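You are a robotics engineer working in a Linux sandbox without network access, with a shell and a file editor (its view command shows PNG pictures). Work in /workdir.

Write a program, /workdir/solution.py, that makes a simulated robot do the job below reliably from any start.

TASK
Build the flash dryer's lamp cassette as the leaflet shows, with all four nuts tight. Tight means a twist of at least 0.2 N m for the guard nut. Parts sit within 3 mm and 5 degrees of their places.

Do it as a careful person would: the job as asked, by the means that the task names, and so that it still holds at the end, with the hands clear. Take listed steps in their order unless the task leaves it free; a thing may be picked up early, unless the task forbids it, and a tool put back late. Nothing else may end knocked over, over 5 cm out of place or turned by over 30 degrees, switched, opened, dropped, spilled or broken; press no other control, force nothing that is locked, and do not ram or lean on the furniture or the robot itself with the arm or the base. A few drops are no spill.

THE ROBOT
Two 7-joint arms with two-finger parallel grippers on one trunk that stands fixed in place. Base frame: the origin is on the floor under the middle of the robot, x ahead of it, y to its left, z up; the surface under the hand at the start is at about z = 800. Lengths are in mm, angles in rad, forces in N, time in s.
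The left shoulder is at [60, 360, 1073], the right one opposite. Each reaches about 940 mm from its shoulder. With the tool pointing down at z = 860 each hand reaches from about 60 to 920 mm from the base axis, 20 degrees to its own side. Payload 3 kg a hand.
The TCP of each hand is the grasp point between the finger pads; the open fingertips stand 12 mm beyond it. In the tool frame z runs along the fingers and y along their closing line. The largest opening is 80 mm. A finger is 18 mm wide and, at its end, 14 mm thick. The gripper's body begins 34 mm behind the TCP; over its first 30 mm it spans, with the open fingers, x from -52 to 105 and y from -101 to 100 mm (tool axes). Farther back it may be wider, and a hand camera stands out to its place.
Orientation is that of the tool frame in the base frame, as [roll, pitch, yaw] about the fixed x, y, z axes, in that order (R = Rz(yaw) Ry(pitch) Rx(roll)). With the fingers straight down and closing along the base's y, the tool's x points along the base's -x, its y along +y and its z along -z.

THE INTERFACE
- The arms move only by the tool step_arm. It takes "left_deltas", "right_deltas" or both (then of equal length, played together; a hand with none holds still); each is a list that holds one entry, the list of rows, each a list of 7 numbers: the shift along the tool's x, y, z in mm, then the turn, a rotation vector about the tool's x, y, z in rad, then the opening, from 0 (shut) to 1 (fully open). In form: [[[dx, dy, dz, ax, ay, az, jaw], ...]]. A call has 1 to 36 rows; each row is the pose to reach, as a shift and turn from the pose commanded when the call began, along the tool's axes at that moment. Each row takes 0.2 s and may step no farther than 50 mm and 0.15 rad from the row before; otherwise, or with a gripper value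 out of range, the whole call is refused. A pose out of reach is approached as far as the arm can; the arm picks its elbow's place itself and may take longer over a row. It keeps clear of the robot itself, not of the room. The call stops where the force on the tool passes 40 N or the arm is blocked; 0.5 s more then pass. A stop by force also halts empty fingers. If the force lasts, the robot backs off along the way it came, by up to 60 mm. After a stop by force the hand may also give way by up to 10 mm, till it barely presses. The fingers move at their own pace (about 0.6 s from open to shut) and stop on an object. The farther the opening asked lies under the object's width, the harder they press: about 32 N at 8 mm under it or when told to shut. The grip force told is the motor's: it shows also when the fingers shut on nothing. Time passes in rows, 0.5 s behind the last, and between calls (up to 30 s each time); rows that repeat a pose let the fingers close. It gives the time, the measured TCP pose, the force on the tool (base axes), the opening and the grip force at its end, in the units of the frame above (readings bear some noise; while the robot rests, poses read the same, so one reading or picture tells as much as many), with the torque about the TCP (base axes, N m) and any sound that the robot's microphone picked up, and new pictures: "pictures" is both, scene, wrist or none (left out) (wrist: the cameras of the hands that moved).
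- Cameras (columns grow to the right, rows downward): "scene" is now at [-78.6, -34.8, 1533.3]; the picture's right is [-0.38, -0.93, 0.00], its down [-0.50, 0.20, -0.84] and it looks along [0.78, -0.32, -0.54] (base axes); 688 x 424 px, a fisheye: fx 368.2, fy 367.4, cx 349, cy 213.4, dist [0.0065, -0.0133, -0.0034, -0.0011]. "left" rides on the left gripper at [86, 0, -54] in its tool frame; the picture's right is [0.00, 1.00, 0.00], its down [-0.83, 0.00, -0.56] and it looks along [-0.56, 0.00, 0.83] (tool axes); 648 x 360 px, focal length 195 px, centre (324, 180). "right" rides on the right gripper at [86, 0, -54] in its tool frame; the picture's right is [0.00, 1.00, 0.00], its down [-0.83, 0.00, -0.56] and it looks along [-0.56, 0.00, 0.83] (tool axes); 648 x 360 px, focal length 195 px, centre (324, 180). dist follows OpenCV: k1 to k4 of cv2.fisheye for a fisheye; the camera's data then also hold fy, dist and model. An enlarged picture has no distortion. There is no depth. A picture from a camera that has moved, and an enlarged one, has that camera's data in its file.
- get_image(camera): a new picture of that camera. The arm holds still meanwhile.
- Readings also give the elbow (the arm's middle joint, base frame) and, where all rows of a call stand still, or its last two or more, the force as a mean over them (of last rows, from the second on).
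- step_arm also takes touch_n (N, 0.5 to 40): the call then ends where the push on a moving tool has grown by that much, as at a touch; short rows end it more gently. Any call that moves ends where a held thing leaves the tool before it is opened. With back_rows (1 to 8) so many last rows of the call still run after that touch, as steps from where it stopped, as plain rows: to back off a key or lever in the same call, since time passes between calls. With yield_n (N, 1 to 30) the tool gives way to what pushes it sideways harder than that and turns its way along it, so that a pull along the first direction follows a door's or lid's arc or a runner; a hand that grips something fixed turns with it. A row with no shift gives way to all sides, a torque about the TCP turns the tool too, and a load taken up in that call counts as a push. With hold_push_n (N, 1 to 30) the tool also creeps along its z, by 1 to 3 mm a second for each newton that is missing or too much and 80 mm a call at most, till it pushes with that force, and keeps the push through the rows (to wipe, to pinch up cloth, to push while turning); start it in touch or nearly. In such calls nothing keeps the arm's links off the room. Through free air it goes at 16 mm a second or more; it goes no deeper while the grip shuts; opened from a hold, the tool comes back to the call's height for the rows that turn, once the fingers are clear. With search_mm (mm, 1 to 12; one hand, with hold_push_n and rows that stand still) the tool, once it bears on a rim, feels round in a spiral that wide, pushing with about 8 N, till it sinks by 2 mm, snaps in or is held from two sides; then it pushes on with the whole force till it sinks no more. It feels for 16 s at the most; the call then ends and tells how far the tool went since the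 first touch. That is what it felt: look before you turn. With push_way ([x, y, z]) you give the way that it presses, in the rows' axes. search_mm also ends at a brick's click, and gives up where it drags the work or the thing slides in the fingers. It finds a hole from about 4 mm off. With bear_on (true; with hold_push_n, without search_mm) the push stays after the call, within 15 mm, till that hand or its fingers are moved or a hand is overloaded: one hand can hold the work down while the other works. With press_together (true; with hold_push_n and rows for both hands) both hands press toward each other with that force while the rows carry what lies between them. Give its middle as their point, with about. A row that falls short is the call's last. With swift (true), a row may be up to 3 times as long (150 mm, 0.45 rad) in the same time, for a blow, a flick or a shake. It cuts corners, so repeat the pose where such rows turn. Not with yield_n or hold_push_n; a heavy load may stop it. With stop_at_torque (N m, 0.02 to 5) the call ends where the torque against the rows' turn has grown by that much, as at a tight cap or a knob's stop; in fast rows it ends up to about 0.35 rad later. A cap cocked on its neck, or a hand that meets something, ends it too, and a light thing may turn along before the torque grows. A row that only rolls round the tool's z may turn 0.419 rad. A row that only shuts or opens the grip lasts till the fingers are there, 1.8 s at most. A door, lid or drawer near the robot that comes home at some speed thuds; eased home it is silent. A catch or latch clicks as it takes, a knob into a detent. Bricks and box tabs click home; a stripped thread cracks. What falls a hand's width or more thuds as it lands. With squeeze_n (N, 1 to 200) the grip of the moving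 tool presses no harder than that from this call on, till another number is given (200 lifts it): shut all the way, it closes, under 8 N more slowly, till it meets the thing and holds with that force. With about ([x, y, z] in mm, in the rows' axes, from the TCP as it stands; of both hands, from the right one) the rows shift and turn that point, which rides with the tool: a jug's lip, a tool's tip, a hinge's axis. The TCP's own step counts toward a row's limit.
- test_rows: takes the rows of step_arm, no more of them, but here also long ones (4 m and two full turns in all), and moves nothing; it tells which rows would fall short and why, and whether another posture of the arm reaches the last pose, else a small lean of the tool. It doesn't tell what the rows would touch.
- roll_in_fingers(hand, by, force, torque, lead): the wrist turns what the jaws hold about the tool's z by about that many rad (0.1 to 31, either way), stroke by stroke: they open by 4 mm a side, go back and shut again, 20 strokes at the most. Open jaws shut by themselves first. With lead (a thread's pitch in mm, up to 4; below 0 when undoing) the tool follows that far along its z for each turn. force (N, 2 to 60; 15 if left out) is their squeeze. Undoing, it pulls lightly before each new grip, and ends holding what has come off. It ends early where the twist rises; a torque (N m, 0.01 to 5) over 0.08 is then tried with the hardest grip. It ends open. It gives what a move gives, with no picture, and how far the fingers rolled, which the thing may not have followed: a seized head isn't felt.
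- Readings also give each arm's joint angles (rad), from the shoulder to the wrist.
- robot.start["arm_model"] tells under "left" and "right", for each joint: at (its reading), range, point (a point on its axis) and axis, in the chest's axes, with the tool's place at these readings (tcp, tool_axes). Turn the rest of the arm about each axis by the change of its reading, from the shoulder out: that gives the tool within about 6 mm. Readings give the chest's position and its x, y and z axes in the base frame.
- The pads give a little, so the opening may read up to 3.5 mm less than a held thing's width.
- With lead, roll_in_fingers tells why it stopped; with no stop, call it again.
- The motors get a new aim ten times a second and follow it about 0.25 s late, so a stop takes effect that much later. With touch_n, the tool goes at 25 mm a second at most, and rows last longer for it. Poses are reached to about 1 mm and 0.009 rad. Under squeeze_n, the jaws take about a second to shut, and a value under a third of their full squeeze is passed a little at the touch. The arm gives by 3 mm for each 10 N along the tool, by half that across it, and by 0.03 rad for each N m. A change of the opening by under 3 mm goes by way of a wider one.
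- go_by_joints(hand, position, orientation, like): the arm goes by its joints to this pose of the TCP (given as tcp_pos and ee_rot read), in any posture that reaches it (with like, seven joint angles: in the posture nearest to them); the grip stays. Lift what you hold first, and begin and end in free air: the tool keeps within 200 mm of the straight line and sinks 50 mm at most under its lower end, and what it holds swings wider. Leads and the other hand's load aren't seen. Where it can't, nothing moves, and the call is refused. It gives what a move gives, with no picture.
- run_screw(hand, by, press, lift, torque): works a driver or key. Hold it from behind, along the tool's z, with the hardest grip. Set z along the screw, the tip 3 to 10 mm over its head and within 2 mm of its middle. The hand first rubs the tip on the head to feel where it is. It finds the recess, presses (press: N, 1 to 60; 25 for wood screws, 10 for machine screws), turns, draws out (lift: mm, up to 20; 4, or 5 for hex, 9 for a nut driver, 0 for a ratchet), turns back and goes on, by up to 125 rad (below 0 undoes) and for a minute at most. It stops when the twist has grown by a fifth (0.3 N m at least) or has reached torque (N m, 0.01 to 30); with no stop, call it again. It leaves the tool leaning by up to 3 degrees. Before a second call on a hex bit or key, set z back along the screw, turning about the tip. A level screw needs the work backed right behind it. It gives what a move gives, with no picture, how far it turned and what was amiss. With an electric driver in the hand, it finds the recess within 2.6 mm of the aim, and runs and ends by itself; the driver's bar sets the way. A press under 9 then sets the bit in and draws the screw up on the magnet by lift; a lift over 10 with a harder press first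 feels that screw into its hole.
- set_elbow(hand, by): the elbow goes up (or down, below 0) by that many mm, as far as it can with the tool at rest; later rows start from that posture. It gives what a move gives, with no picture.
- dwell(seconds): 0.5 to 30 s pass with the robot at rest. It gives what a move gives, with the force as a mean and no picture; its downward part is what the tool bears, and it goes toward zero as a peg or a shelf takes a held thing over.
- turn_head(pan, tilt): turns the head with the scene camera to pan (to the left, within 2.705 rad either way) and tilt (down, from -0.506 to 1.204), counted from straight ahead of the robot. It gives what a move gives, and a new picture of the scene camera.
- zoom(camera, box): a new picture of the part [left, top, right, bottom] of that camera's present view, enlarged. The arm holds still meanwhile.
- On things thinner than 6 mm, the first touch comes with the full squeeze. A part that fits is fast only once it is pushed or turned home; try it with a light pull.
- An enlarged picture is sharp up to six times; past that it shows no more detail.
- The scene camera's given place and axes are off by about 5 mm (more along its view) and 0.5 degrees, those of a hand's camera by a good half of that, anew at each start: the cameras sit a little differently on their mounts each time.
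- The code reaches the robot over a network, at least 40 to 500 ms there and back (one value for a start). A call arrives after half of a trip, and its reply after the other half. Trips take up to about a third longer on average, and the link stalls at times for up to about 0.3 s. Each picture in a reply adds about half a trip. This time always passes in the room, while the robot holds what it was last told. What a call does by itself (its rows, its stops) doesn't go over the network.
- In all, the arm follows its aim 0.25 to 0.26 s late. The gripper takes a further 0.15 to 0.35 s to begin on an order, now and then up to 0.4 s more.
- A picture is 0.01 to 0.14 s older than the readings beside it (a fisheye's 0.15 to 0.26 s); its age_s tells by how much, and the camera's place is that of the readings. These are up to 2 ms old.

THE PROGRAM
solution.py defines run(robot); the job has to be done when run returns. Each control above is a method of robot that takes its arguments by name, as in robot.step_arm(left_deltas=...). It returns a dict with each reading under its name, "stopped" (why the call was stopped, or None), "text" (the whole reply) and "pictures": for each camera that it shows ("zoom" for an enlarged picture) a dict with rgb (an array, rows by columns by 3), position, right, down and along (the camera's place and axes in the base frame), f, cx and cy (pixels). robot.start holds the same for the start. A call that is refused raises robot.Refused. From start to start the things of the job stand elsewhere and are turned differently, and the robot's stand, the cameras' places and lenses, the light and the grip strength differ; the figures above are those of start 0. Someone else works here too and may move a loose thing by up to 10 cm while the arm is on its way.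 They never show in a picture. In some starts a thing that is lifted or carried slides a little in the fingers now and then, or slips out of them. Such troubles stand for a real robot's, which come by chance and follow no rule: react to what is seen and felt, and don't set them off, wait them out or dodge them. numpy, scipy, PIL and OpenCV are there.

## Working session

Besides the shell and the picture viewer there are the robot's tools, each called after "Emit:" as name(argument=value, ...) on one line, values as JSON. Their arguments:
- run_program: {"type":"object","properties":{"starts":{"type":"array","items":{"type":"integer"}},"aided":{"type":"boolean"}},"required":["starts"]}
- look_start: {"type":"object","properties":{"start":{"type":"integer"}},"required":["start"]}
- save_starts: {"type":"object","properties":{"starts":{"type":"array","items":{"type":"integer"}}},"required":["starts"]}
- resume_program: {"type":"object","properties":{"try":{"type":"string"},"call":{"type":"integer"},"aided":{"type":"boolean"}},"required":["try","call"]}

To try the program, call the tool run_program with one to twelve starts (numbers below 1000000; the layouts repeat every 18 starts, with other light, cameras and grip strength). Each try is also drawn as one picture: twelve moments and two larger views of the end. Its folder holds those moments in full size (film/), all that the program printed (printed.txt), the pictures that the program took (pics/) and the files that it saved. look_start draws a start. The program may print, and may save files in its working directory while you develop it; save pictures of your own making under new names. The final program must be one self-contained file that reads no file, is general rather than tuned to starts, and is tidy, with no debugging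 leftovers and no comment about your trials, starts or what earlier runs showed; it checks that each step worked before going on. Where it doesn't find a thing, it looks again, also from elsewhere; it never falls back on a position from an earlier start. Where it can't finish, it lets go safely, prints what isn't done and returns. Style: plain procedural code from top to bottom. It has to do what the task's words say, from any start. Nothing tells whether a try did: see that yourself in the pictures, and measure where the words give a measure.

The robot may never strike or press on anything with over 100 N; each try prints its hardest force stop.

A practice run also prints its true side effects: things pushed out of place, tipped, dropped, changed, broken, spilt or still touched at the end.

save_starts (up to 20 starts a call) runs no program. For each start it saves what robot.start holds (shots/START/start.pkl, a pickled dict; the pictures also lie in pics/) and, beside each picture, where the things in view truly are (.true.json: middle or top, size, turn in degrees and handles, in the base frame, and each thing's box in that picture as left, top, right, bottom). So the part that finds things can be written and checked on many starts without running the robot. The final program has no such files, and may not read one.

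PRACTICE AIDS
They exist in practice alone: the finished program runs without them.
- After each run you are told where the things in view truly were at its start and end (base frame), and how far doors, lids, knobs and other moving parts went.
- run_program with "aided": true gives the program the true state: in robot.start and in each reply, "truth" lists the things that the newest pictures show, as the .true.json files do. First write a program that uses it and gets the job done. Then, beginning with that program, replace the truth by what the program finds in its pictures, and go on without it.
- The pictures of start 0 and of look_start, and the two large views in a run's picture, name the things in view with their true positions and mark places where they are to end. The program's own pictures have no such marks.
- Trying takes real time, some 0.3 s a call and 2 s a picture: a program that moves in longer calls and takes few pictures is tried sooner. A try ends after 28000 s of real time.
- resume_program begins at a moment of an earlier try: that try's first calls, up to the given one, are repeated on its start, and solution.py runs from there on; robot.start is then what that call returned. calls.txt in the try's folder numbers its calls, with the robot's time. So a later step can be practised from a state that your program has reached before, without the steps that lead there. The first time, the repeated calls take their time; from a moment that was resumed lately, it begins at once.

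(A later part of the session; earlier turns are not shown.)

```bash
cd /workdir && cat src/a_geom.py src/b_models.py src/c_fit.py
```

```text
"""Build the lamp cassette: saddles, lamps, keeper bars, guard, nuts.

Lengths are in mm, angles in rad. A pose is a 4 x 4 matrix in the base frame.
Parts are found by fitting the edges of their models to the pictures.
"""
import itertools

import cv2
import numpy as np
from scipy.spatial.transform import Rotation

X, Y, UP = np.eye(3)
DEG = np.pi / 180


# ---------------------------------------------------------------- poses

def pose(place=(0, 0, 0), turn=(0, 0, 0)):
    """The pose with this place and this rotation vector."""
    T = np.eye(4)
    T[:3, :3] = cv2.Rodrigues(np.array(turn, float))[0]
    T[:3, 3] = place
    return T


def pose_of_axes(place, y, z):
    """The pose with this z axis, and its y axis as near to y as it can be."""
    z = unit(z)
    x = unit(np.cross(y, z))
    T = np.eye(4)
    T[:3] = np.column_stack([x, np.cross(z, x), z, place])
    return T


def unit(v):
    v = np.asarray(v, float)
    return v / np.maximum(np.linalg.norm(v, axis=-1, keepdims=True), 1e-9)


def inverse(T):
    return np.linalg.inv(T)


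def carry(T, points):
    return np.asarray(points, float) @ T[:3, :3].T + T[:3, 3]


def shifted(T, by):
    return pose(by) @ T


def raised(T, by):
    return shifted(T, by * UP)


def turned(T, turn, about=None):
    """T turned by a rotation vector of the base frame, about a point or its own place."""
    about = T[:3, 3] if about is None else about
    return pose(about, turn) @ shifted(T, -about)


def turn_of(T):
    return Rotation.from_matrix(T[:3, :3]).as_rotvec()


def yaw_of(T):
    return np.arctan2(T[1, 0], T[0, 0])


def angle_between(a, b):
    return np.arccos(np.clip(unit(a) @ unit(b), -1, 1))


def wrapped(angle):
    return (angle + np.pi) % (2 * np.pi) - np.pi


def turn_between(A, B):
    return np.linalg.norm(turn_of(inverse(A) @ B))


def righting(T):
    """The least turn that sets one of a pose's axes upright."""
    axis = T[:3, abs(T[2, :3]).argmax()]
    axis = axis * np.sign(axis[2])
    return unit(np.cross(axis, UP)) * angle_between(axis, UP)


def distance(A, B):
    return np.linalg.norm(A[:3, 3] - B[:3, 3])


def turns_about(axis, degrees):
    return np.array([pose(turn=angle * DEG * axis) for angle in degrees])


def products(first, second):
    """Each pose of the first list times each of the second."""
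    return (np.array(first)[:, None] @ second).reshape(-1, 4, 4)


def between(A, B, share):
    """The pose at this share of the straight way from A to B."""
    T = A @ pose(turn=share * turn_of(inverse(A) @ B))
    T[:3, 3] = A[:3, 3] + share * (B[:3, 3] - A[:3, 3])
    return T


# ---------------------------------------------------------------- models

def block(x, y, z):
    """A box, given by its span along each axis."""
    return np.sort(np.array([x, y, z], float), axis=1).T


def span(middle, width):
    return middle - width / 2, middle + width / 2


def rod(start, end, radius):
    return np.array(start, float), np.array(end, float), radius


def loop(corners):
    corners = np.array(corners, float)
    return list(zip(corners, np.roll(corners, -1, axis=0)))


def prism_lines(corners, along):
    corners = np.array(corners, float)
    return loop(corners) + loop(corners + along) + [(c, c + along) for c in corners]


def block_lines(box):
    (x0, y0, z0), (x1, y1, z1) = box
    return prism_lines([(x0, y0, z0), (x1, y0, z0), (x1, y1, z0), (x0, y1, z0)], (0, 0, z1 - z0))


def ring(middle, axis, radius, count=24):
    axes = pose_of_axes(middle, np.roll(axis, 1), axis)
    a = np.arange(count) * 2 * np.pi / count
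    return carry(axes, radius * np.column_stack([np.cos(a), np.sin(a), 0 * a]))


def along_lines(lines, step):
    """Points spread along the lines, and the line's direction at each."""
    points, ways = [np.zeros((0, 3))], [np.zeros((0, 3))]
    for a, b in lines:
        count = max(1, round(np.linalg.norm(b - a) / step))
        points.append(a + np.outer((np.arange(count) + 0.5) / count, b - a))
        ways.append(np.tile(unit(b - a), (count, 1)))
    return np.vstack(points), np.vstack(ways)


def model(lines=(), blocks=(), rods=(), step=1.5, flank_step=None):
    """Sharp edges to look for, and solids that hide edges and stand in the hand's way."""
    points, ways = along_lines(lines, step)
    outline = [line for box in blocks for line in block_lines(box)]
    for start, end, radius in rods:
        outline += prism_lines(ring(start, unit(end - start), radius, 12), end - start)
    skin = np.vstack([along_lines(outline, 2)[0], [start for start, _ in outline]])
    return dict(points=points, ways=ways, blocks=list(blocks), rods=list(rods), step=step,
                flank_step=flank_step or step, skin=skin, radius=np.linalg.norm(skin, axis=1).max())


def cloud(blocks, step):
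    """Points all over the faces of some boxes."""
    faces = []
    for low, high in blocks:
        lines = [np.linspace(a, b, int((b - a) / step) + 2) for a, b in zip(low, high)]
        grid = np.array(list(itertools.product(*lines)))
        faces.append(grid[((grid == low) | (grid == high)).any(1)])
    return np.vstack(faces)


def first_hit(shape, points, way):
    """At which share of its way from each point a ray meets the model's solids (inf: never)."""
    hit = np.full(len(points), np.inf)
    steep = np.where(abs(way) < 1e-9, 1e-9, way).T
    spans = []
    for low, high in shape["blocks"]:
        a, b = (low + 0.1 - points).T / steep, (high - 0.1 - points).T / steep
        spans.append((np.minimum(a, b, order="C").max(0), np.maximum(a, b, order="C").min(0)))
    for start, end, radius in shape["rods"]:
        axis, length = unit(end - start), np.linalg.norm(end - start)
        at, rate = (points - start) @ axis, way @ axis + 1e-9
        off, drift = points - start - np.outer(at, axis), way - np.outer(rate, axis)
        square = (drift * drift).sum(1) + 1e-9
        nearest = -(off * drift).sum(1) / square
        half = nearest ** 2 - ((off * off).sum(1) - (0.98 * radius - 0.1) ** 2) / square
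        half = np.sqrt(np.maximum(half, 0))
        a, b = (0.1 - at) / rate, (length - 0.1 - at) / rate
        spans.append((np.maximum(nearest - half, np.minimum(a, b)), np.minimum(nearest + half, np.maximum(a, b))))
    for enter, leave in spans:
        enter = np.maximum(enter, 0)
        hit = np.where(enter < np.minimum(leave, 1), np.minimum(hit, enter), hit)
    return hit


def disc(radius):
    return cv2.getStructuringElement(cv2.MORPH_ELLIPSE, (2 * radius + 1, 2 * radius + 1))


# The bench frame lies in the middle of the cassette's plate, on its top face.
BOARD_TOP, TABLE_TOP, TABLE_HEIGHT = -8.0, -20.0, 800.0
PITCH, ROW = 38.0, 88.0
TAB_TOP, POST_TOP, STUD_TOP = 8.3, 24.2, 49.4
LANES = [k * PITCH for k in (1.5, 0.5, -0.5, -1.5)]
CORNERS = [(ROW, ROW), (-ROW, -ROW), (ROW, -ROW), (-ROW, ROW)]
BOARD = block((-161.3, 178), (-388, 388), (TABLE_TOP, BOARD_TOP))
TABLE = block((-206, 600), (-494, 494), (TABLE_TOP - 20, TABLE_TOP))


def cassette_model():
    plate = block((-104, 104), (-114, 114), (BOARD_TOP, 0))
    lines = block_lines(plate)[4:8] + block_lines(block((-78, 78), (-72, 72), (0, 0)))[:4]
    blocks, rods = [], []
    for side in (-1, 1):
        blocks.append(block((96 * side, 104 * side), (-70, 70), (0, 11.2)))
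        blocks += [block(span(x, 11.8), span(ROW * side, 3.4), (0, TAB_TOP)) for x in LANES]
    lines += [line for box in blocks for line in block_lines(box)]
    for x, y in CORNERS:
        corners = [(x + 7 * np.cos(a), y + 7 * np.sin(a), 0) for a in np.arange(6) * np.pi / 3]
        lines += prism_lines(corners, (0, 0, POST_TOP)) + loop(ring((x, y, STUD_TOP), UP, 2.1, 6))
        rods.append(rod((x, y, POST_TOP), (x, y, STUD_TOP), 3))
        blocks += [block(span(x, a), span(y, b), (0, POST_TOP)) for a, b in ((7, 12.1), (12, 3.5))]
    return model(lines, blocks + [plate], rods, step=2.5)


def jig_blocks():
    """The table and the board with its corner stops, lamp rack and rests for the bars."""
    blocks = [TABLE, BOARD]
    for a, b in itertools.product((-1, 1), repeat=2):
        blocks.append(block((79 * a, 114.5 * a), (114.5 * b, 124.5 * b), (BOARD_TOP, -1)))
        blocks.append(block((104.5 * a, 114.5 * a), (89 * b, 114.5 * b), (BOARD_TOP, -1)))
        blocks.append(block(span(-128, 26), span(260 * a + 60 * b, 10), (BOARD_TOP, 0)))
    for y in (260 - ROW, 260 + ROW):
        blocks.append(block((29, 167), span(y, 10), (BOARD_TOP, 4)))
        blocks += [block(span(98 + x + d, 6), span(y, 10), (4, 10)) for x in LANES for d in (-8.7, 8.7)]
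    return blocks


def saddle_model():
    """The groove runs along x; the slot for the tab lies across it, underneath. The edges are rounded off."""
    edge = 11.7
    profile = [(-edge, -edge), (edge, -edge), (edge, edge), (5.5, edge), (5.4, 0.8), (-5.4, 0.8), (-5.5, edge),
               (-edge, edge)]
    lines = prism_lines([(-9.95, y, z) for y, z in profile], (19.9, 0, 0))
    lines += block_lines(block((-2.4, 2.4), (-6.7, 6.7), (-12, 0)))[:4]
    blocks = [block((-10, 10), y, (-12, top)) for y, top in (((-12, 12), 0.8), ((5.4, 12), 12), ((-12, -5.4), 12))]
    return model(lines, blocks)


def lamp_model():
    """The ends get more points than the flanks, since they alone tell the place along the lamp."""
    lines = [line for at in (-100, -76.3, 76.3, 100) for line in loop(ring(at * X, X, 4.9, 32))]
    rods = [rod(-75.5 * X, 75.5 * X, 6.2), rod(75.5 * X, 100 * X, 4.9), rod(-100 * X, -75.5 * X, 4.9)]
    return model(lines, rods=rods, step=1, flank_step=3)


def bar_model():
    body = block((-100, 100), (-9, 9), (-5, 5))
    holes = [line for x in (-ROW, ROW) for z in (-5, 5) for line in loop(ring((x, 0, z), UP, 3.7, 16))]
    return model(block_lines(body + [[0.2], [-0.2]]) + holes, [body], step=2.5)


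def guard_model():
    """The rails run along x, the wires and the handle along y."""
    blocks = [block((-100, 100), span(y, 18), (-10, -2)) for y in (-ROW, ROW)]
    blocks += [block(span(k * PITCH, 4), (-79, 79), (-6, -2)) for k in (-2, -1, 1, 2)]
    blocks.append(block((-6, 6), (-79, 79), (-10, 10)))
    holes = [line for x, y in CORNERS for line in loop(ring((x, y, -2), UP, 4, 16))]
    return model([line for box in blocks for line in block_lines(box)] + holes, blocks, step=4)


def nut_model():
    """A knurled head above a narrower collar."""
    rims = ((8, 12.85, 40), (-3, 12.85, 40), (-8, 9.4, 28), (8, 3.3, 12), (-8, 3.3, 12))
    lines = [line for z, radius, count in rims for line in loop(ring(z * UP, UP, radius, count))]
    return model(lines, rods=[rod(-3 * UP, 8 * UP, 12.85), rod(-8 * UP, -3 * UP, 9.4)])


def leaflet_model():
    """The frame lies in the middle of the lower edge, with z up the sheet."""
    sheet = block((0, 4), (-210, 210), (0, 300))
    return model(loop([(0, -210, 0), (0, 210, 0), (0, 210, 300), (0, -210, 300)]), [sheet], step=6)


def finger_blocks(gap):
    steps = (((-7, 12), 0, 14.5, 18), ((-14, -7), 5, 20, 19), ((-36, -14), 5, 26, 21))
    return [block(span(0, width), (side * (gap / 2 + inner), side * (gap / 2 + outer)), z)
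            for side in (-1, 1) for z, inner, outer, width in steps]


HAND_BLOCKS = [block((-22, 22), (-101, 101), (-60, -34)), block((-32, 32), (-104, 104), (-125, -60)),
               block((-53, -28), (-22, 22), (-90, -44)), block((66, 108), (-15, 15), (-85, -44)),
               block((30, 70), (-7, 7), (-100, -68))]
CASSETTE, BOARD_ALONE, LEAFLET = cassette_model(), model(blocks=[BOARD]), leaflet_model()
SHAPES = dict(saddle=saddle_model(), lamp=lamp_model(), bar=bar_model(), guard=guard_model(), nut=nut_model())
HALF_TURNS = turns_about(UP, (0, 180))
SYMMETRIES = dict(saddle=HALF_TURNS, guard=HALF_TURNS, nut=turns_about(UP, range(0, 360, 10)),
                  bar=products(HALF_TURNS, turns_about(X, (0, 180))),
                  lamp=products(HALF_TURNS, turns_about(X, np.arange(0, 360, 2.5))))

# The parts' places in the bench frame, in the leaflet's order, and how far each part slides down to get there.
SEATS = ([("saddle", pose((x, y, 12), 90 * DEG * UP)) for y in (ROW, -ROW) for x in LANES]
         + [("lamp", pose((x, 0, 17.8), 90 * DEG * UP)) for x in LANES]
         + [("bar", pose((0, y, 29.1))) for y in (ROW, -ROW)]
         + [("guard", pose((0, 0, 44.1)))]
         + [("nut", pose((x, y, 50))) for x, y in CORNERS])
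ENTRY = dict(saddle=8.3, lamp=11.2, bar=25.3, guard=15.3, nut=7.4)
THREAD = 6.2


# ---------------------------------------------------------------- fitting models to pictures

def project(view, points):
    """Pixel positions (array indices) of points of the base frame."""
    local = (np.asarray(points, float) - view["pose"][:3, 3]) @ view["pose"][:3, :3]
    return view["centre"] + view["f"] * local[..., :2] / np.maximum(local[..., 2:], 1.0)


def pixels_per_mm(view, point):
    return view["f"] / max((point - view["pose"][:3, 3]) @ view["pose"][:3, 2], 1.0)


def own_edges(shape, eye):
    """The edge points that a model shows to the eye, one to a spot, with their directions (model's frame)."""
    flanks = []
    for start, end, radius in shape["rods"]:
        axis = unit(end - start)
        off = eye - start - axis * ((eye - start) @ axis)
        lean = min(radius / max(np.linalg.norm(off), 1e-6), 1.0)
        for side in (-1, 1):
            out = radius * (lean * unit(off) + side * np.sqrt(1 - lean ** 2) * np.cross(axis, unit(off)))
            flanks.append((start + out, end + out))
    points, ways = along_lines(flanks, shape["flank_step"])
    points, ways = np.vstack([shape["points"], points]), np.vstack([shape["ways"], ways])
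    shown = np.flatnonzero(np.isinf(first_hit(shape, points + unit(eye - points), eye - points)))
    sight = pose_of_axes(eye, (0.5, 0.8, 0.3), eye)[:3, :2] * np.linalg.norm(eye)
    spots = np.floor(unit(points[shown] - eye) @ sight / shape["step"]) @ (1, 1e4)
    shown = np.sort(shown[np.unique(spots, return_index=True)[1]])
    return points[shown], ways[shown]


def hidden(points, eye, things):
    """Which points lie behind one of the things (pairs of model and pose)."""
    behind = np.zeros(len(points), bool)
    for shape, T in things:
        local = carry(inverse(T), points)
        way = carry(inverse(T), eye) - local
        near = np.linalg.norm(np.cross(local, unit(way)), axis=1) < shape["radius"]
        if near.any():
            behind[near] |= np.isfinite(first_hit(shape, local[near], way[near]))
    return behind


def in_picture(view, pixels):
    height, width = view["rgb"].shape[:2]
    return (pixels > 3).all(-1) & (pixels < (width - 4, height - 4)).all(-1)


def shown_edges(view, shape, T, others=()):
    """The model's edge points that lie in the picture, behind neither the hand nor other things."""
    eye = view["pose"][:3, 3]
    points, ways = own_edges(shape, carry(inverse(T), eye))
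    placed = carry(T, points)
    shown = in_picture(view, project(view, placed))
    shown[shown] = ~hidden(placed[shown], eye, [*view["fingers"], *others])
    return points[shown], ways[shown]


def edge_pixels(view, T, points, ways):
    """Where edge points fall in the picture, and the direction across the edge there."""
    pixels = project(view, carry(T, points))
    along = unit(project(view, carry(T, points + 0.1 * ways)) - pixels)
    return pixels, along[:, ::-1] * (-1, 1)


def gradients(view, blur, linear=False):
    """Slopes along columns and rows of the picture's log colours, or of its light itself."""
    if (blur, linear) not in view["slopes"]:
        smooth = cv2.GaussianBlur(view["rgb"].astype(np.float32) ** (2 if linear else 1), (0, 0), blur)
        smooth = smooth if linear else np.log(smooth + 25)
        view["slopes"][blur, linear] = [cv2.Scharr(smooth, cv2.CV_32F, *d, scale=1 / 32) for d in ((1, 0), (0, 1))]
    return view["slopes"][blur, linear]


def to_keep(views):
    """Copies of views without the bulky slopes that were worked out for them."""
    return [dict(view, slopes={}) for view in views]


def sample(image, pixels):
    pixels = pixels.astype(np.float32)
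    return cv2.remap(image, pixels[..., 0], pixels[..., 1], cv2.INTER_LINEAR)


def edge_strength(view, pixels, across, linear):
    """How strong an edge of the given direction is at pixels (edge points x trials x 2)."""
    gx, gy = (sample(g, pixels) for g in gradients(view, 1.0, linear))
    nx, ny = across.astype(np.float32).T[:, :, None, None]
    with_it, against = gx * nx + gy * ny, gy * nx - gx * ny
    size = np.sqrt(np.einsum("ijk,ijk->ij", with_it, with_it))
    return np.maximum(size - 1.5 * np.sqrt(np.einsum("ijk,ijk->ij", against, against)), 0)


def match_edges(view, shape, T, reach, others, exact):
    """Pair the model's edge points with the picture's edges within reach (mm) of them.

    Log colours tell which edge it is. The light itself tells its exact place, since lenses blur that evenly.
    """
    points, ways = shown_edges(view, shape, T, others)
    if len(points) == 0:
        return dict(points=points, found=np.zeros((0, 2)), across=np.zeros((0, 2)), weight=np.zeros(0), reach=1)
    pixels, across = edge_pixels(view, T, points, ways)
    reach = max(2.0, reach * pixels_per_mm(view, carry(T, points.mean(0))))
    steps, each = np.arange(-int(reach) - 3, int(reach) + 4), np.arange(len(points))
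    trials = pixels[:, None] + steps[:, None] * across[:, None]
    strength, light = (edge_strength(view, trials, across, linear) for linear in (False, exact))
    middle = strength[:, 3:-3]
    merit = (middle >= strength[:, 2:-4]) * (middle > strength[:, 4:-2]) * middle / (middle + 0.04)
    best = (merit * np.exp(-(steps[3:-3] / reach) ** 2)).argmax(1)
    top = best + 3
    for _ in range(2):
        top = top + np.argmax([light[each, top + k] for k in (-1, 0, 1)], axis=0) - 1
    left, middle, right = (light[each, top + k] for k in (-1, 0, 1))
    offset = steps[top] + np.clip(0.5 * (right - left) / np.maximum(2 * middle - left - right, 1e-6), -0.5, 0.5)
    return dict(points=points, found=pixels + offset[:, None] * across, across=across, weight=merit[each, best],
                reach=reach)


def misses(view, T, match):
    return ((project(view, carry(T, match["points"])) - match["found"]) * match["across"]).sum(1)


def adjust(scene_at, leeway, reaches, others=()):
    """Find the numbers x for which the (view, model, pose) triples of scene_at(x) fit best.

    leeway tells how far each number is expected to lie from zero.
    """
    leeway = np.array(leeway, float)
    x = np.zeros(len(leeway))
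    for reach in reaches:
        matches = [match_edges(view, shape, T, reach, others, True) for view, shape, T in scene_at(x)]
        weight = np.concatenate([m["weight"] for m in matches])
        scale = np.concatenate([np.full(len(m["weight"]), 0.3 * m["reach"]) for m in matches])

        def all_misses(x):
            return np.concatenate([misses(view, T, m) for (view, _, T), m in zip(scene_at(x), matches)])

        start = all_misses(x)
        slope = np.column_stack([(all_misses(x + 0.01 * d) - start) / 0.01 for d in np.diag(leeway)])
        step = np.zeros(len(x))
        for _ in range(6):
            trust = weight / (scale ** 2 + (start + slope @ step) ** 2) / 4
            step = -np.linalg.solve(slope.T * trust @ slope + np.eye(len(x)), slope.T * trust @ start + x / leeway)
        x = x + step * leeway
    return x


def agreement(views, shape, T, others=(), within=0.5):
    """The share of the model's visible edges that the pictures show, and their number."""
    hits = []
    for view in views:
        match = match_edges(view, shape, T, 2 * within, others, False)
        hits.append((abs(misses(view, T, match)) < match["reach"] / 2) * np.minimum(match["weight"] / 0.3, 1))
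    hits = np.concatenate(hits)
    return hits.sum() / max(len(hits), 1), len(hits)


def refine(views, shape, T, leeway, reaches, others=(), frame=None):
    """The pose near T that fits the pictures; leeway is for shifts and turns along a frame's or the base's axes."""
    frame = pose(T[:3, 3]) if frame is None else frame
    inside = inverse(frame) @ T

    def moved(x):
        return frame @ pose(x[:3], x[3:]) @ inside

    return moved(adjust(lambda x: [(view, shape, moved(x)) for view in views], leeway, reaches, others))


def edge_maps(view, spread):
    """For each of 12 directions, how clear an edge (0 to 255) lies within spread pixels."""
    if ("maps", spread) not in view["slopes"]:
        gx, gy = gradients(view, 1.0 if spread < 4 else 2.0)
        xx, xy, yy = (gx * gx).sum(2), (gx * gy).sum(2), (gy * gy).sum(2)
        turns = [(float(np.cos(a)), float(np.sin(a))) for a in np.arange(12) * np.pi / 12]
        sizes = [np.sqrt(abs(c * c * xx + 2 * c * s * xy + s * s * yy)) for c, s in turns]
        maps = [np.maximum(sizes[k] - 1.5 * sizes[k - 6], 0) for k in range(12)]
        maps = [cv2.dilate((255 * m / (m + 0.02)).astype(np.uint8), disc(spread // 2)) for m in maps]
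        view["slopes"]["maps", spread] = np.array([cv2.GaussianBlur(m, (0, 0), 0.3 + spread / 4) for m in maps])
    return view["slopes"]["maps", spread]


def search(views, shape, poses, shifts, slack, others=()):
    """Each pose at its best shift, the best fit first. Edges may lie about slack mm off."""
    results = []
    maps = [edge_maps(view, int(slack * pixels_per_mm(view, poses[0][:3, 3]))) for view in views]
    for T in poses:
        score = np.zeros(len(shifts))
        for view, clear in zip(views, maps):
            points, ways = shown_edges(view, shape, T, others)
            across = edge_pixels(view, T, points[::2], ways[::2])[1]
            direction = np.round(np.arctan2(across[:, 1], across[:, 0]) * 12 / np.pi).astype(int) % 12
            pixels = project(view, carry(T, points[::2]) + shifts[:, None]) + 0.5
            pixels = np.clip(pixels, 0, (clear.shape[2] - 1, clear.shape[1] - 1)).astype(int)
            score += (clear[direction, pixels[..., 1], pixels[..., 0]] / 255 - 0.3).sum(1)
        results.append((score.max(), shifted(T, shifts[score.argmax()])))
    return [T for _, T in sorted(results, key=lambda result: -result[0])]


def lattice(*axes):
    """All sums of whole multiples of steps; each axis is a step and the largest multiple."""
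    counts = itertools.product(*[range(-count, count + 1) for _, count in axes])
    return np.array(list(counts)) @ np.array([step for step, _ in axes], float)
```

```bash
cd /workdir && cat src/d_world.py src/e_arm.py
```

```text
# ---------------------------------------------------------------- the height map

MAP_CORNER, MAP_SIZE = np.array([-330.0, -620.0]), (850, 1240)


def cells_of(job, points):
    """The cells of the height map (1 mm each) under the points."""
    cells = np.round(points[..., :2] - job["bench"][:2, 3] - MAP_CORNER).astype(int)
    return np.clip(cells[..., 0], 0, MAP_SIZE[0] - 1), np.clip(cells[..., 1], 0, MAP_SIZE[1] - 1)


def level(job, above_plate):
    return job["bench"][2, 3] + above_plate


def stamp(job, heights, shape, T):
    """Raise the height map to the top of a thing."""
    rows, columns = cells_of(job, carry(T, shape["skin"]))
    window = np.s_[rows.min():rows.max() + 1, columns.min():columns.max() + 1]
    flat = np.mgrid[window].reshape(2, -1).T + job["bench"][:2, 3] + MAP_CORNER
    sky = carry(inverse(T), np.column_stack([flat, np.full(len(flat), level(job, 400))]))
    top = level(job, 400) - 500 * first_hit(shape, sky, np.tile(-500 * T[2, :3], (len(sky), 1)))
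    heights[window] = np.maximum(heights[window], top.reshape(heights[window].shape))


def fixed_heights(job):
    """The height map of the bench without any parts."""
    heights = np.full(MAP_SIZE, level(job, -100), np.float32)
    for box in jig_blocks():
        stamp(job, heights, model(blocks=[box]), job["bench"])
    stamp(job, heights, CASSETTE, job["bench"])
    stamp(job, heights, LEAFLET, job["leaflet"])
    return heights


def terrain(job, *without):
    """The height map with all known parts but these. Its widened copies are kept with it."""
    heights = job["fixed"].copy()
    for part in job["parts"]:
        if not any(part is other for other in without):
            stamp(job, heights, SHAPES[part["kind"]], part["pose"])
    return {0: heights}


def headroom(job, ground, points, margin):
    """How far each point lies over the ground, once that is widened (or narrowed) by margin."""
    if margin not in ground:
        ground[margin] = (cv2.dilate if margin > 0 else cv2.erode)(ground[0], disc(abs(margin)))
    return points[..., 2] - ground[margin][cells_of(job, points)]


def obstacles(job, near, without=None):
    """The known things that could hide something at this pose."""
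    things = [(SHAPES[part["kind"]], part["pose"]) for part in job["parts"] if part is not without]
    things += [(CASSETTE, job["bench"]), (BOARD_ALONE, job["bench"])]
    return [(shape, T) for shape, T in things if distance(T, near) < shape["radius"] + 130]


def rests_along(job, ground, shape, T, eye):
    """The poses on the line of sight at which a model rests on the ground, the lowest first."""
    way = (T[:3, 3] - eye) / (T[2, 3] - eye[2])
    skin = carry(T, shape["skin"])
    rises = np.arange(level(job, TABLE_TOP), level(job, 60), 0.5) - skin[:, 2].min()
    free = (headroom(job, ground, skin + rises[:, None, None] * way, -3) > -0.3).all(1)
    rests = free & ~np.append(False, free[:-1])
    return [shifted(T, rise * way) for rise in rises[rests]] or [T]


# ---------------------------------------------------------------- finding the parts

COUNTS = dict(guard=1, bar=2, lamp=4, nut=4, saddle=8)
SMALL = ("saddle", "nut")
CORES = dict({kind: cloud([box + [[1], [-1]] for box in shape["blocks"]], 5)
              for kind, shape in SHAPES.items() if shape["blocks"]},
             lamp=0.7 * SHAPES["lamp"]["skin"], nut=0.7 * SHAPES["nut"]["skin"])
GRID = 2.0
FLAT, FREE = (3, 3, 1e-3, 1e-5, 1e-5, 0.15), (3, 3, 3, 0.2, 0.2, 0.2)


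def tints(rgb):
    """Log brightness, redness and blueness."""
    red, green, blue = np.moveaxis(np.log(rgb.astype(np.float32) + 6), -1, 0)
    return np.stack([green, red - green, blue - green], -1)


def likeness(kind, tint):
    """From 0 to 1, how much a tint, taken against the board's, is that of a kind of thing."""
    light, red, blue = np.moveaxis(tint, -1, 0)
    if kind == "plate":
        tests = [(-0.17 - red) / 0.05, (blue - 0.24) / 0.05, (light + 0.5) / 0.15]
    elif kind == "guard":
        tests = [(blue - 0.13) / 0.07, (0.1 - abs(red + 0.14)) / 0.04, (light + 0.8) / 0.2]
    elif kind == "bar":
        tests = [(-0.7 - light) / 0.3, blue / 0.15]
    elif kind == "lamp":
        tests = [(red - 0.25) / 0.15, (blue + 2.2 * red) / 0.2]
    elif kind == "nut":
        tests = [(-blue - 1.6 * red - 0.12) / 0.15, (red + 0.15) / 0.05]
    else:
        tests = [(light - 0.18) / 0.25, (blue - 0.1) / 0.07]
    return np.clip(np.min(tests, axis=0), 0, 1)


def top_view(views, corner, size, z):
    """The level plane at z as the views show it: its points, their tints, and which are seen."""
    flat = np.moveaxis(np.mgrid[0:size[0]:GRID, 0:size[1]:GRID], 0, -1) + corner
    points = np.dstack([flat, np.full(flat.shape[:2], z)])
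    rgb, seen = np.zeros(points.shape, np.uint8), np.zeros(flat.shape[:2], bool)
    for view in views:
        pixels = project(view, points)
        inside = in_picture(view, pixels)
        rgb[inside] = sample(cv2.GaussianBlur(view["rgb"], (0, 0), 1), pixels)[inside]
        seen |= inside
    return points, tints(rgb), seen


def stencil(boxes, yaw, rim):
    """A filter that answers 1 to filled rectangles (x and y spans) with an empty rim around them."""
    half = int((max(np.linalg.norm(np.abs(box).max(1)) for box in boxes) + rim) / GRID) + 1
    cells = np.moveaxis(np.mgrid[-half:half + 1, -half:half + 1], 0, -1) * GRID @ pose(turn=yaw * UP)[:2, :2]
    inside = np.zeros(cells.shape[:2], np.float32)
    for box in boxes:
        low, high = np.transpose(box)
        inside[((cells >= low) & (cells <= high)).all(-1)] = 1
    around = cv2.dilate(inside, disc(int(rim / GRID))) - cv2.dilate(inside, disc(int(rim / GRID / 2)))
    return inside / inside.sum() - 0.7 * around / around.sum()


def best_fits(like, boxes, yaws, rim):
    """For each cell, the best answer of the stencil and the yaw that gives it."""
    answers = np.array([cv2.filter2D(like, -1, stencil(boxes, yaw, rim), borderType=cv2.BORDER_CONSTANT)
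                        for yaw in yaws])
    return answers.max(0), np.asarray(yaws)[answers.argmax(0)]


def peak(values):
    return np.unravel_index(values.argmax(), values.shape)


def footprint(kind):
    """The rectangles that a part fills from above, the yaws to try, and the least answer worth a look."""
    if kind in SMALL:
        return [((-10, 10), (-10, 10))], [0.0], 0.07
    if kind == "lamp":
        return [((-76, 76), (-6, 6))], np.arange(0, 180, 3) * DEG, 0.3
    return [box.T[:2] for box in SHAPES[kind]["blocks"]], np.arange(0, 180, 3) * DEG, 0.3


def resting_turns(kind):
    """The ways in which a small part can lie on a flat surface, at all yaws."""
    if kind == "nut":
        lies = [((0, 0, 0), 15), ((180, 0, 0), 15)] + [((tilt, 0, 0), 360) for tilt in (20, 38, 57, 90, 120, 150)]
    else:
        lies = [((0, 0, 0), 180), ((180, 0, 0), 180), ((90, 0, 0), 360), ((0, 90, 0), 360)]
    return [pose(turn=yaw * DEG * UP) @ pose(turn=np.array(tip) * DEG)
            for tip, whole in lies for yaw in range(0, whole, 15 if kind == "nut" else 10)]


def leaning_turns():
    """The ways in which a saddle can lean on an edge."""
    leans = [pose(turn=28 * DEG * axis) for axis in ring((0, 0, 0), UP, 1, 8)]
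    return [lean @ T for lean in leans for T in resting_turns("saddle")[::2]]


def merit(views, shape, T, others):
    share, count = agreement(views, shape, T, others, 0.6)
    return (share - 0.5) * count


def best_refined(views, shape, poses, leeway, others):
    fits = [refine(views, shape, T, leeway, reaches, others)
            for T in poses for reaches in ((2.5, 1.8, 1.2, 0.8), (1.0, 0.8))]
    return max(fits, key=lambda T: merit(views, shape, T, others))


def showing(views, shape, T):
    return [view for view in views if in_picture(view, project(view, carry(T, shape["skin"]))).mean() > 0.15]


def fit_small(job, ground, views, kind, place):
    """The pose of a saddle or nut that is seen from one side near this place."""
    shape, eye = SHAPES[kind], views[0]["pose"][:3, 3]
    T = rests_along(job, ground, shape, pose(place), eye)[0]
    views = [min(views, key=lambda view: abs(project(view, place) - np.divide(view["rgb"].shape[1::-1], 2)).max())]
    others = obstacles(job, T)
    sight = pose_of_axes(place, (0, 1, 0), place - eye)
    shifts = lattice((1.5 * sight[:3, 0], 9), (1.5 * sight[:3, 1], 7))
    found = search(views, shape, [T @ turn for turn in resting_turns(kind)], shifts, 1.2, others)
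    T = best_refined(views, shape, found[:5], (3, 3, 1, 0.1, 0.1, 0.15), others)
    uneven = np.ptp(headroom(job, ground, T[:3, 3] + lattice((3 * X, 9), (3 * Y, 9)), 0)) > 3
    if kind == "saddle" and uneven and agreement(views, shape, T, others, 0.6)[0] < 0.85:
        shifts = lattice((1.5 * sight[:3, 0], 6), (1.5 * sight[:3, 1], 7))
        found = search(views, shape, [pose(T[:3, 3]) @ turn for turn in leaning_turns()], shifts, 1.6, others)
        T = best_refined(views, shape, found[:6] + [T], (3, 3, 1, 0.2, 0.2, 0.2), others)
    return best_refined(views, shape, rests_along(job, ground, shape, T, eye), FLAT, others)


def fit_long(job, ground, views, kind, place, yaw):
    """The pose of a lamp, a bar or the guard that is seen from one side near this place and yaw."""
    shape, eye, T = SHAPES[kind], views[0]["pose"][:3, 3], pose(place, yaw * UP)
    views, others = showing(views, shape, T), obstacles(job, T)
    if not views:
        return T
    poses = [P for k in range(-3, 4) for P in rests_along(job, ground, shape, turned(T, k * DEG * UP), eye)]
    poses = products([T, *poses], turns_about(X, (0, 90) if kind == "bar" else (0,)))
    found = search(views, shape, poses, lattice((1.5 * T[:3, 0], 9), (1.5 * T[:3, 1], 7)), 1.2, others)
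    T = best_refined(views, shape, found[:5], FLAT, others)
    return best_refined(views, shape, rests_along(job, ground, shape, T, eye), FLAT, others)


def board_tint(job, view):
    """The board's tint in a wide view. Other things are told by how their tints differ from it."""
    points, tint, seen = top_view([view], job["bench"][:2, 3] + BOARD[0, :2], np.ptp(BOARD, axis=0), level(job, -8))
    beside = abs(carry(inverse(job["bench"]), points)).max(2) > 130
    return np.median(tint[seen & beside], axis=0)


def colouring(views, kind, T, others):
    """How much the pictures have a part's colour where it would show."""
    likes = []
    for view in views:
        eye, points = view["pose"][:3, 3], carry(T, CORES[kind])
        pixels = project(view, points)
        shown = in_picture(view, pixels) & ~hidden(points, eye, [*view["fingers"], *others])
        likes += list(likeness(kind, tints(sample(view["rgb"], pixels[None])[0]) - view["board"])[shown])
    return np.mean(likes) if likes else 0.0


def is_there(views, kind, T, others):
    """Whether the pictures show such a part at this pose, by its edges and its colour."""
    share, edges = agreement(views, SHAPES[kind], T, others, 0.8)
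    coloured = colouring(views, kind, T, others)
    trace('   there?', kind, T, share, edges, coloured)
    if kind == "saddle":
        return (share - 0.45) * edges > 18
    return edges > 25 and share > 0.4 and coloured > 0.1


def find_parts(job, views):
    """Add the parts that these views, all from one place, show and that are not known yet."""
    points, tint, seen = top_view(views, job["bench"][:2, 3] + (-230, -520), (620, 1040), level(job, 4))
    eye, local = views[0]["pose"][:3, 3], carry(inverse(job["bench"]), points)
    tint -= views[0]["board"]
    shade = cv2.medianBlur(np.clip(-100 * tint[..., 0] * seen, 0, 50).astype(np.uint8), 31) / 100
    tint[..., 0] += 0.6 * shade
    on_table = eye + (points - eye) * (level(job, TABLE_TOP) - eye[2]) / (level(job, 4) - eye[2])
    seen &= (abs(local[..., 1]) < TABLE[1, 1]) & (local[..., 0] > TABLE[0, 0] - 10)

    def covered(shape, T):
        mask = hidden(on_table.reshape(-1, 3), eye, [(shape, T)]).reshape(seen.shape)
        return cv2.dilate(mask.astype(np.uint8), disc(1)) > 0

    known = [(SHAPES[part["kind"]], part["pose"]) for part in job["parts"]]
    for shape, T in [(LEAFLET, job["leaflet"]), *views[0]["fingers"], *known]:
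        seen &= ~covered(shape, T)
    for kind, count in COUNTS.items():
        boxes, yaws, least = footprint(kind)
        untried, answer, views = np.ones(seen.shape, bool), None, to_keep(views)
        for _ in range(count + 6):
            if len(parts_of(job, kind)) >= count:
                break
            if answer is None:
                answer, yaw = best_fits(likeness(kind, tint) * seen, boxes, yaws, 30 if kind in SMALL else 12)
            cell = peak(answer * untried)
            if answer[cell] < least:
                break
            untried &= np.linalg.norm(points - points[cell], axis=2) > 12
            if kind in SMALL:
                T = fit_small(job, terrain(job), views, kind, points[cell])
            else:
                T = fit_long(job, terrain(job), views, kind, points[cell], yaw[cell])
            if is_there(views, kind, T, obstacles(job, T)):
                shown = to_keep(showing(views, SHAPES[kind], T))
                job["parts"].append(dict(kind=kind, pose=T, views=shown, tries=0, detours=0))
                seen, answer = seen & ~covered(SHAPES[kind], T), None


def parts_of(job, kind):
    return [part for part in job["parts"] if part["kind"] == kind]


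def forget(job, part):
    job["parts"] = [other for other in job["parts"] if other is not part]


def sits_in(job, part, seat):
    """Whether a part is in this place. A nut is once it is started on its stud."""
    kind, off = seat[0], inverse(job["bench"] @ seat[1]) @ part["pose"]
    if kind != part["kind"] or np.hypot(*off[:2, 3]) > 2.8 or abs(off[2, 3]) > dict(saddle=2.2, nut=10).get(kind, 3.5):
        return False
    alike = SYMMETRIES[kind][(SYMMETRIES[kind] * off).sum((1, 2)).argmax()]
    return turn_between(off, alike) < (8 if kind == "nut" else 4) * DEG


def is_seated(job, part):
    return any(sits_in(job, part, seat) for seat in SEATS)


def open_seats(job):
    return [seat for seat in SEATS if not any(sits_in(job, part, seat) for part in job["parts"])]


def find_bench(view):
    """The rough pose of the cassette in a wide view, or None."""
    points, tint, seen = top_view([view], (350, -700), (750, 1400), TABLE_HEIGHT - TABLE_TOP)
    middle = seen & (abs(points[..., 0] - 700) < 180) & (abs(points[..., 1]) < 420)
    warm = middle & (tint[..., 2] < np.median(tint[middle][:, 2]))
    frame = [((-104, 104), (74, 114)), ((-104, 104), (-114, -74)), ((80, 104), (-74, 74)), ((-104, -80), (-74, 74))]
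    like = likeness("plate", tint - np.median(tint[warm], axis=0)) * seen
    answer, yaw = best_fits(like, frame, np.arange(-40, 41, 4) * DEG, 24)
    cell = peak(answer)
    trace('bench', answer[cell])
    if answer[cell] < 0.25:
        return None
    return refine([view], CASSETTE, pose(points[cell], yaw[cell] * UP), FLAT, (8, 6, 4, 3))


def find_leaflet(job, view):
    """The pose of the leaflet, which leans back behind the board, or None."""
    behind = [job["bench"] @ pose((270, 0, TABLE_TOP + 3), yaw * DEG * UP) @ pose(turn=(0, 29.4 * DEG, 0))
              for yaw in range(-30, 31, 2)]
    found = search([view], LEAFLET, behind, lattice(((6, 0, 0), 16), ((0, 6, 0), 30)), 7)
    fits = [refine([view], LEAFLET, T, (9, 9, 0.3, 0.003, 0.02, 0.05), (10, 6, 4, 2)) for T in found[:3]]
    T = max(fits, key=lambda T: agreement([view], LEAFLET, T, within=1.5)[0])
    trace('leaflet', agreement([view], LEAFLET, T, within=1.5), inverse(job['bench']) @ T)
    return T if agreement([view], LEAFLET, T, within=1.5)[0] > 0.5 else None


# ---------------------------------------------------------------- the arms

SIDES = dict(left=1, right=-1)
DOWN = pose(turn=(0, np.pi, 0))
WIDEST, SHUT = 80.0, 0.0
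UPPER_ARM, FOREARM, WRIST_ASIDE, WRIST_BACK = 326.6, 392.8, 88.0, 207.0
FULL_STRETCH, MOST_TWIST, MOST_BEND = 715.0, 150 * DEG, 104 * DEG
FINGER_POINTS, HAND_POINTS = cloud(finger_blocks(0.01), 4.5), cloud(HAND_BLOCKS, 10)
WRIST_POINTS = np.vstack([ring((0, y, 0), (0, 1, 0), 58, 18) for y in range(-120, 121, 12)])
CLEARANCE, LOAD_CLEARANCE = 20.0, 17.0
PARKED_JOINTS = [-0.72, -0.3, 0.0, 2.4, 0.0, 1.1, -0.72]


def tool_pose(place, yaw=0.0, lean=(0, 0, 0)):
    """The tool pointing down with this yaw, then leaning by a level rotation vector."""
    return pose(place, lean) @ pose(turn=yaw * UP) @ DOWN


def pad_upward(T):
    """The steepest way up that runs along the finger pads."""
    return unit(UP - T[:3, 1] * T[2, 1])


def shoulder(job, hand):
    return np.add(job["readings"]["chest position"], (60, 360 * SIDES[hand], 0))


def arm_span(job, hand, tools):
    return tools[..., :3, 3] - WRIST_BACK * tools[..., :3, 2] - shoulder(job, hand)


def posture(job, hand, tools):
    """For tool poses: the arm's stretch, the last joint from the middle of its range, and the wrist's bend."""
    x, y, z = np.einsum("...i,...ij->j...", arm_span(job, hand, tools), tools[..., :3, :3])
    out = np.hypot(x, y) - WRIST_ASIDE
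    stretch = np.hypot(out, z)
    fold = np.arccos(np.clip((FOREARM ** 2 + stretch ** 2 - UPPER_ARM ** 2) / (2 * FOREARM * stretch), -1, 1))
    return stretch, wrapped(np.arctan2(-y, -x) + SIDES[hand] * np.pi / 4), np.arctan2(z, out) + fold


def strain(job, hand, tools):
    """How awkward tool poses are for an arm; inf for those it cannot take."""
    stretch, twist, bend = posture(job, hand, tools)
    lean = np.arccos(np.clip(-tools[..., 2, 2], -1, 1))
    cost = (lean / 0.5) ** 2 + np.maximum((stretch - FULL_STRETCH) / 20 + 1, 0) ** 2 + (twist / MOST_TWIST) ** 6
    possible = (stretch < FULL_STRETCH) & (abs(twist) < MOST_TWIST) & (bend < MOST_BEND) & (lean < 51 * DEG)
    return np.where(possible, cost, np.inf)


def spread(points, gap):
    """Where points of the shut fingers are once these are open."""
    return points + np.sign(points) * (0, gap / 2, 0)


def room_for_hand(job, ground, hand, T, gap, margin=2):
    """The least height of fingers, hand and wrist over the ground."""
    outward = pose_of_axes(T[:3, 3], np.cross(T[:3, 2], arm_span(job, hand, T)), T[:3, 2])
    body = np.vstack([carry(T, HAND_POINTS), carry(outward, WRIST_POINTS - (WRIST_ASIDE, 0, WRIST_BACK))])
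    fingers = carry(T, spread(FINGER_POINTS, gap))
    return min(headroom(job, ground, fingers, margin).min(), headroom(job, ground, body, max(margin, 5)).min() - 2)


def call(job, control, **arguments):
    """Use one of the robot's controls and keep the readings."""
    reply = getattr(job["robot"], control)(**arguments)
    job["readings"].update(reply)
    trace_call(job, control, arguments, reply)
    return reply


def reading(job, hand, name):
    return np.array(job["readings"][hand + "_" + name])


def tool_now(job, hand):
    return pose(reading(job, hand, "tcp_pos"), Rotation.from_euler("xyz", reading(job, hand, "ee_rot")).as_rotvec())


def steps(A, B, stride):
    """The rows of the straight way from A to B."""
    count = int(max(distance(A, B) / stride, turn_between(A, B) / 0.12)) + 1
    return [between(A, B, k / count) for k in range(1, count + 1)]


def step_rows(job, hand, rows, opening=None, **options):
    """Run rows of shifts and turns. Tells whether the tool got through unstopped."""
    if opening is not None:
        job["openings"][hand] = opening
    rows = [[*map(float, row), job["openings"][hand] / WIDEST] for row in rows]
    return not call(job, "step_arm", **{hand + "_deltas": [rows]}, **options)["stopped"]


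def follow(job, hand, poses, opening=None, **options):
    """Move the tool through the poses, a row each. Tells whether it got through unstopped."""
    for first in range(0, len(poses), 36):
        rows = inverse(tool_now(job, hand)) @ poses[first:first + 36]
        if not step_rows(job, hand, [[*T[:3, 3], *turn_of(T)] for T in rows], opening, **options):
            return False
    return True


def set_fingers(job, hand, opening, **options):
    step_rows(job, hand, [np.zeros(6)], opening, **options)
    return reading(job, hand, "finger_gap")


def feel_to(job, hand, T, force=6.0):
    """Move slowly and straight to a pose. Tells whether the tool got there without a touch."""
    return follow(job, hand, steps(tool_now(job, hand), T, 5.0), touch_n=force)


def bearing(job, hand, T):
    """A tool pose as place, yaw and lean. The yaw counts whole turns as the wrist has to."""
    lean = unit(np.cross(-UP, T[:3, 2])) * angle_between(-UP, T[:3, 2])
    x, y, _ = arm_span(job, hand, T)
    rough = np.arctan2(y, x) + posture(job, hand, T)[1] - SIDES[hand] * np.pi / 4
    return np.array([*T[:3, 3], rough + wrapped(yaw_of(pose(turn=-lean) @ T @ DOWN) - rough), *lean])


def through(stops, stride=40.0):
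    """The rows that lead through some bearings."""
    tools = []
    for a, b in zip(stops, stops[1:]):
        way = b - a
        count = int(max(np.linalg.norm(way[:3]) / stride, (abs(way[3]) + np.linalg.norm(way[4:])) / 0.125)) + 1
        tools += [tool_pose(at[:3], at[3], at[4:]) for at in np.linspace(a, b, count + 1)[1:]]
    return tools


def safe_height(job, ground, hand, T):
    """How high the tool must be at this place for hand and load to pass over everything."""
    gap = max(job["openings"][hand], reading(job, hand, "finger_gap"))
    room = room_for_hand(job, ground, hand, T, gap, 12)
    if not job["held"]:
        return max(T[2, 3] + CLEARANCE - room, level(job, 50))
    load = carry(T @ inverse(job["held"]["grip"]), SHAPES[job["held"]["kind"]]["skin"])
    return T[2, 3] + LOAD_CLEARANCE - min(room, headroom(job, ground, load, 12).min())


def fly(job, hand, goal):
    """Take the tool over everything on the bench to the goal, or to a safe height above it.

    The parts are brittle, so a load goes slowly and no higher than it has to.
    """
    ground, now = terrain(job), tool_now(job, hand)
    stride, climb = (16, 10) if job["held"] else (36, 0)
    ways = []
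    for retreat in (0, 60, 120, 180):
        stops = np.array([bearing(job, hand, T) for T in (now, now, goal, goal)])
        stops[1:3, 0] = np.minimum(stops[1:3, 0], stops[:, 0].max() - retreat)
        route = np.array([now, *through(stops, stride)])
        apart = abs(np.arange(len(route)) - np.arange(len(route))[:, None])
        floor = ([safe_height(job, ground, hand, T) for T in route] - climb * apart).max(1)
        route[:, 2, 3] = np.maximum(route[:, 2, 3], floor)
        stretch, _, bend = np.max(posture(job, hand, route), axis=1)
        short = max(stretch - FULL_STRETCH, WRIST_BACK * (bend - MOST_BEND), 0)
        ways.append((route[:, 2, 3].mean() + retreat / 3 + 20 * short, list(route)))
    route = min(ways, key=lambda way: way[0])[1]
    end = raised(goal, max(safe_height(job, ground, hand, goal) - goal[2, 3], 0))
    arrived = follow(job, hand, steps(now, route[0], 20) + route[1:] + steps(route[-1], end, 20) + [end])
    trace('  travel', hand, end, 'at', [int(T[2, 3]) for T in route[::len(route) // 6 + 1]], 'q', reading(job, hand, 'joint angles'), reading(job, hand, 'elbow'))
    return arrived and distance(tool_now(job, hand), end) < 12 and turn_between(tool_now(job, hand), end) < 0.1


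def parking_pose(hand):
    return tool_pose((380, 640 * SIDES[hand], 1080))


def park(job, hand):
    """Take a hand that is high in the air to its side, with the arm unwound and out of the scene camera's view."""
    T = parking_pose(hand)
    try:
        call(job, "go_by_joints", hand=hand, position=T[:3, 3].tolist(), like=PARKED_JOINTS,
             orientation=Rotation.from_matrix(T[:3, :3]).as_euler("xyz").tolist())
    except job["robot"].Refused:
        follow(job, hand, through([bearing(job, hand, tool_now(job, hand)), bearing(job, hand, T)]))


def retire(job, hand):
    """Take a hand from the bench to its side. Where a joint's end stops it, it climbs on with the wrist eased."""
    arrived = fly(job, hand, parking_pose(hand))
    for _ in range(3):
        now = tool_now(job, hand)
        if arrived or now[2, 3] > level(job, 230):
            break
        start, twist = bearing(job, hand, now), posture(job, hand, now)[1]
        rolled_over = abs(reading(job, hand, "joint angles")[4]) > np.pi / 2
        lean = unit(np.cross(arm_span(job, hand, now), UP)) if rolled_over else 0.3 * start[4:]
        follow(job, hand, through([start, np.array([*start[:2], level(job, 260), start[3] - 0.3 * twist, *lean])]))
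    park(job, hand)


def travel(job, hand, goal, opening=None):
    """Fly to a goal, by way of the arm's side if it has wound up to a joint's end. Tells whether it got there."""
    if opening is not None:
        job["openings"][hand] = opening
    arrived = fly(job, hand, goal)
    if not arrived and "at its end" in job["readings"]["text"]:
        retire(job, hand)
        arrived = fly(job, hand, goal)
    return arrived


def use_hand(job, hand):
    """Let this hand (or none) work over the bench, with its arm unwound; the other one waits at its side."""
    busy = job["hand"]
    if busy and (busy != hand or abs(reading(job, busy, "joint angles")[[2, 4]]).max() > 1.2):
        retire(job, busy)
    job["hand"] = hand
```

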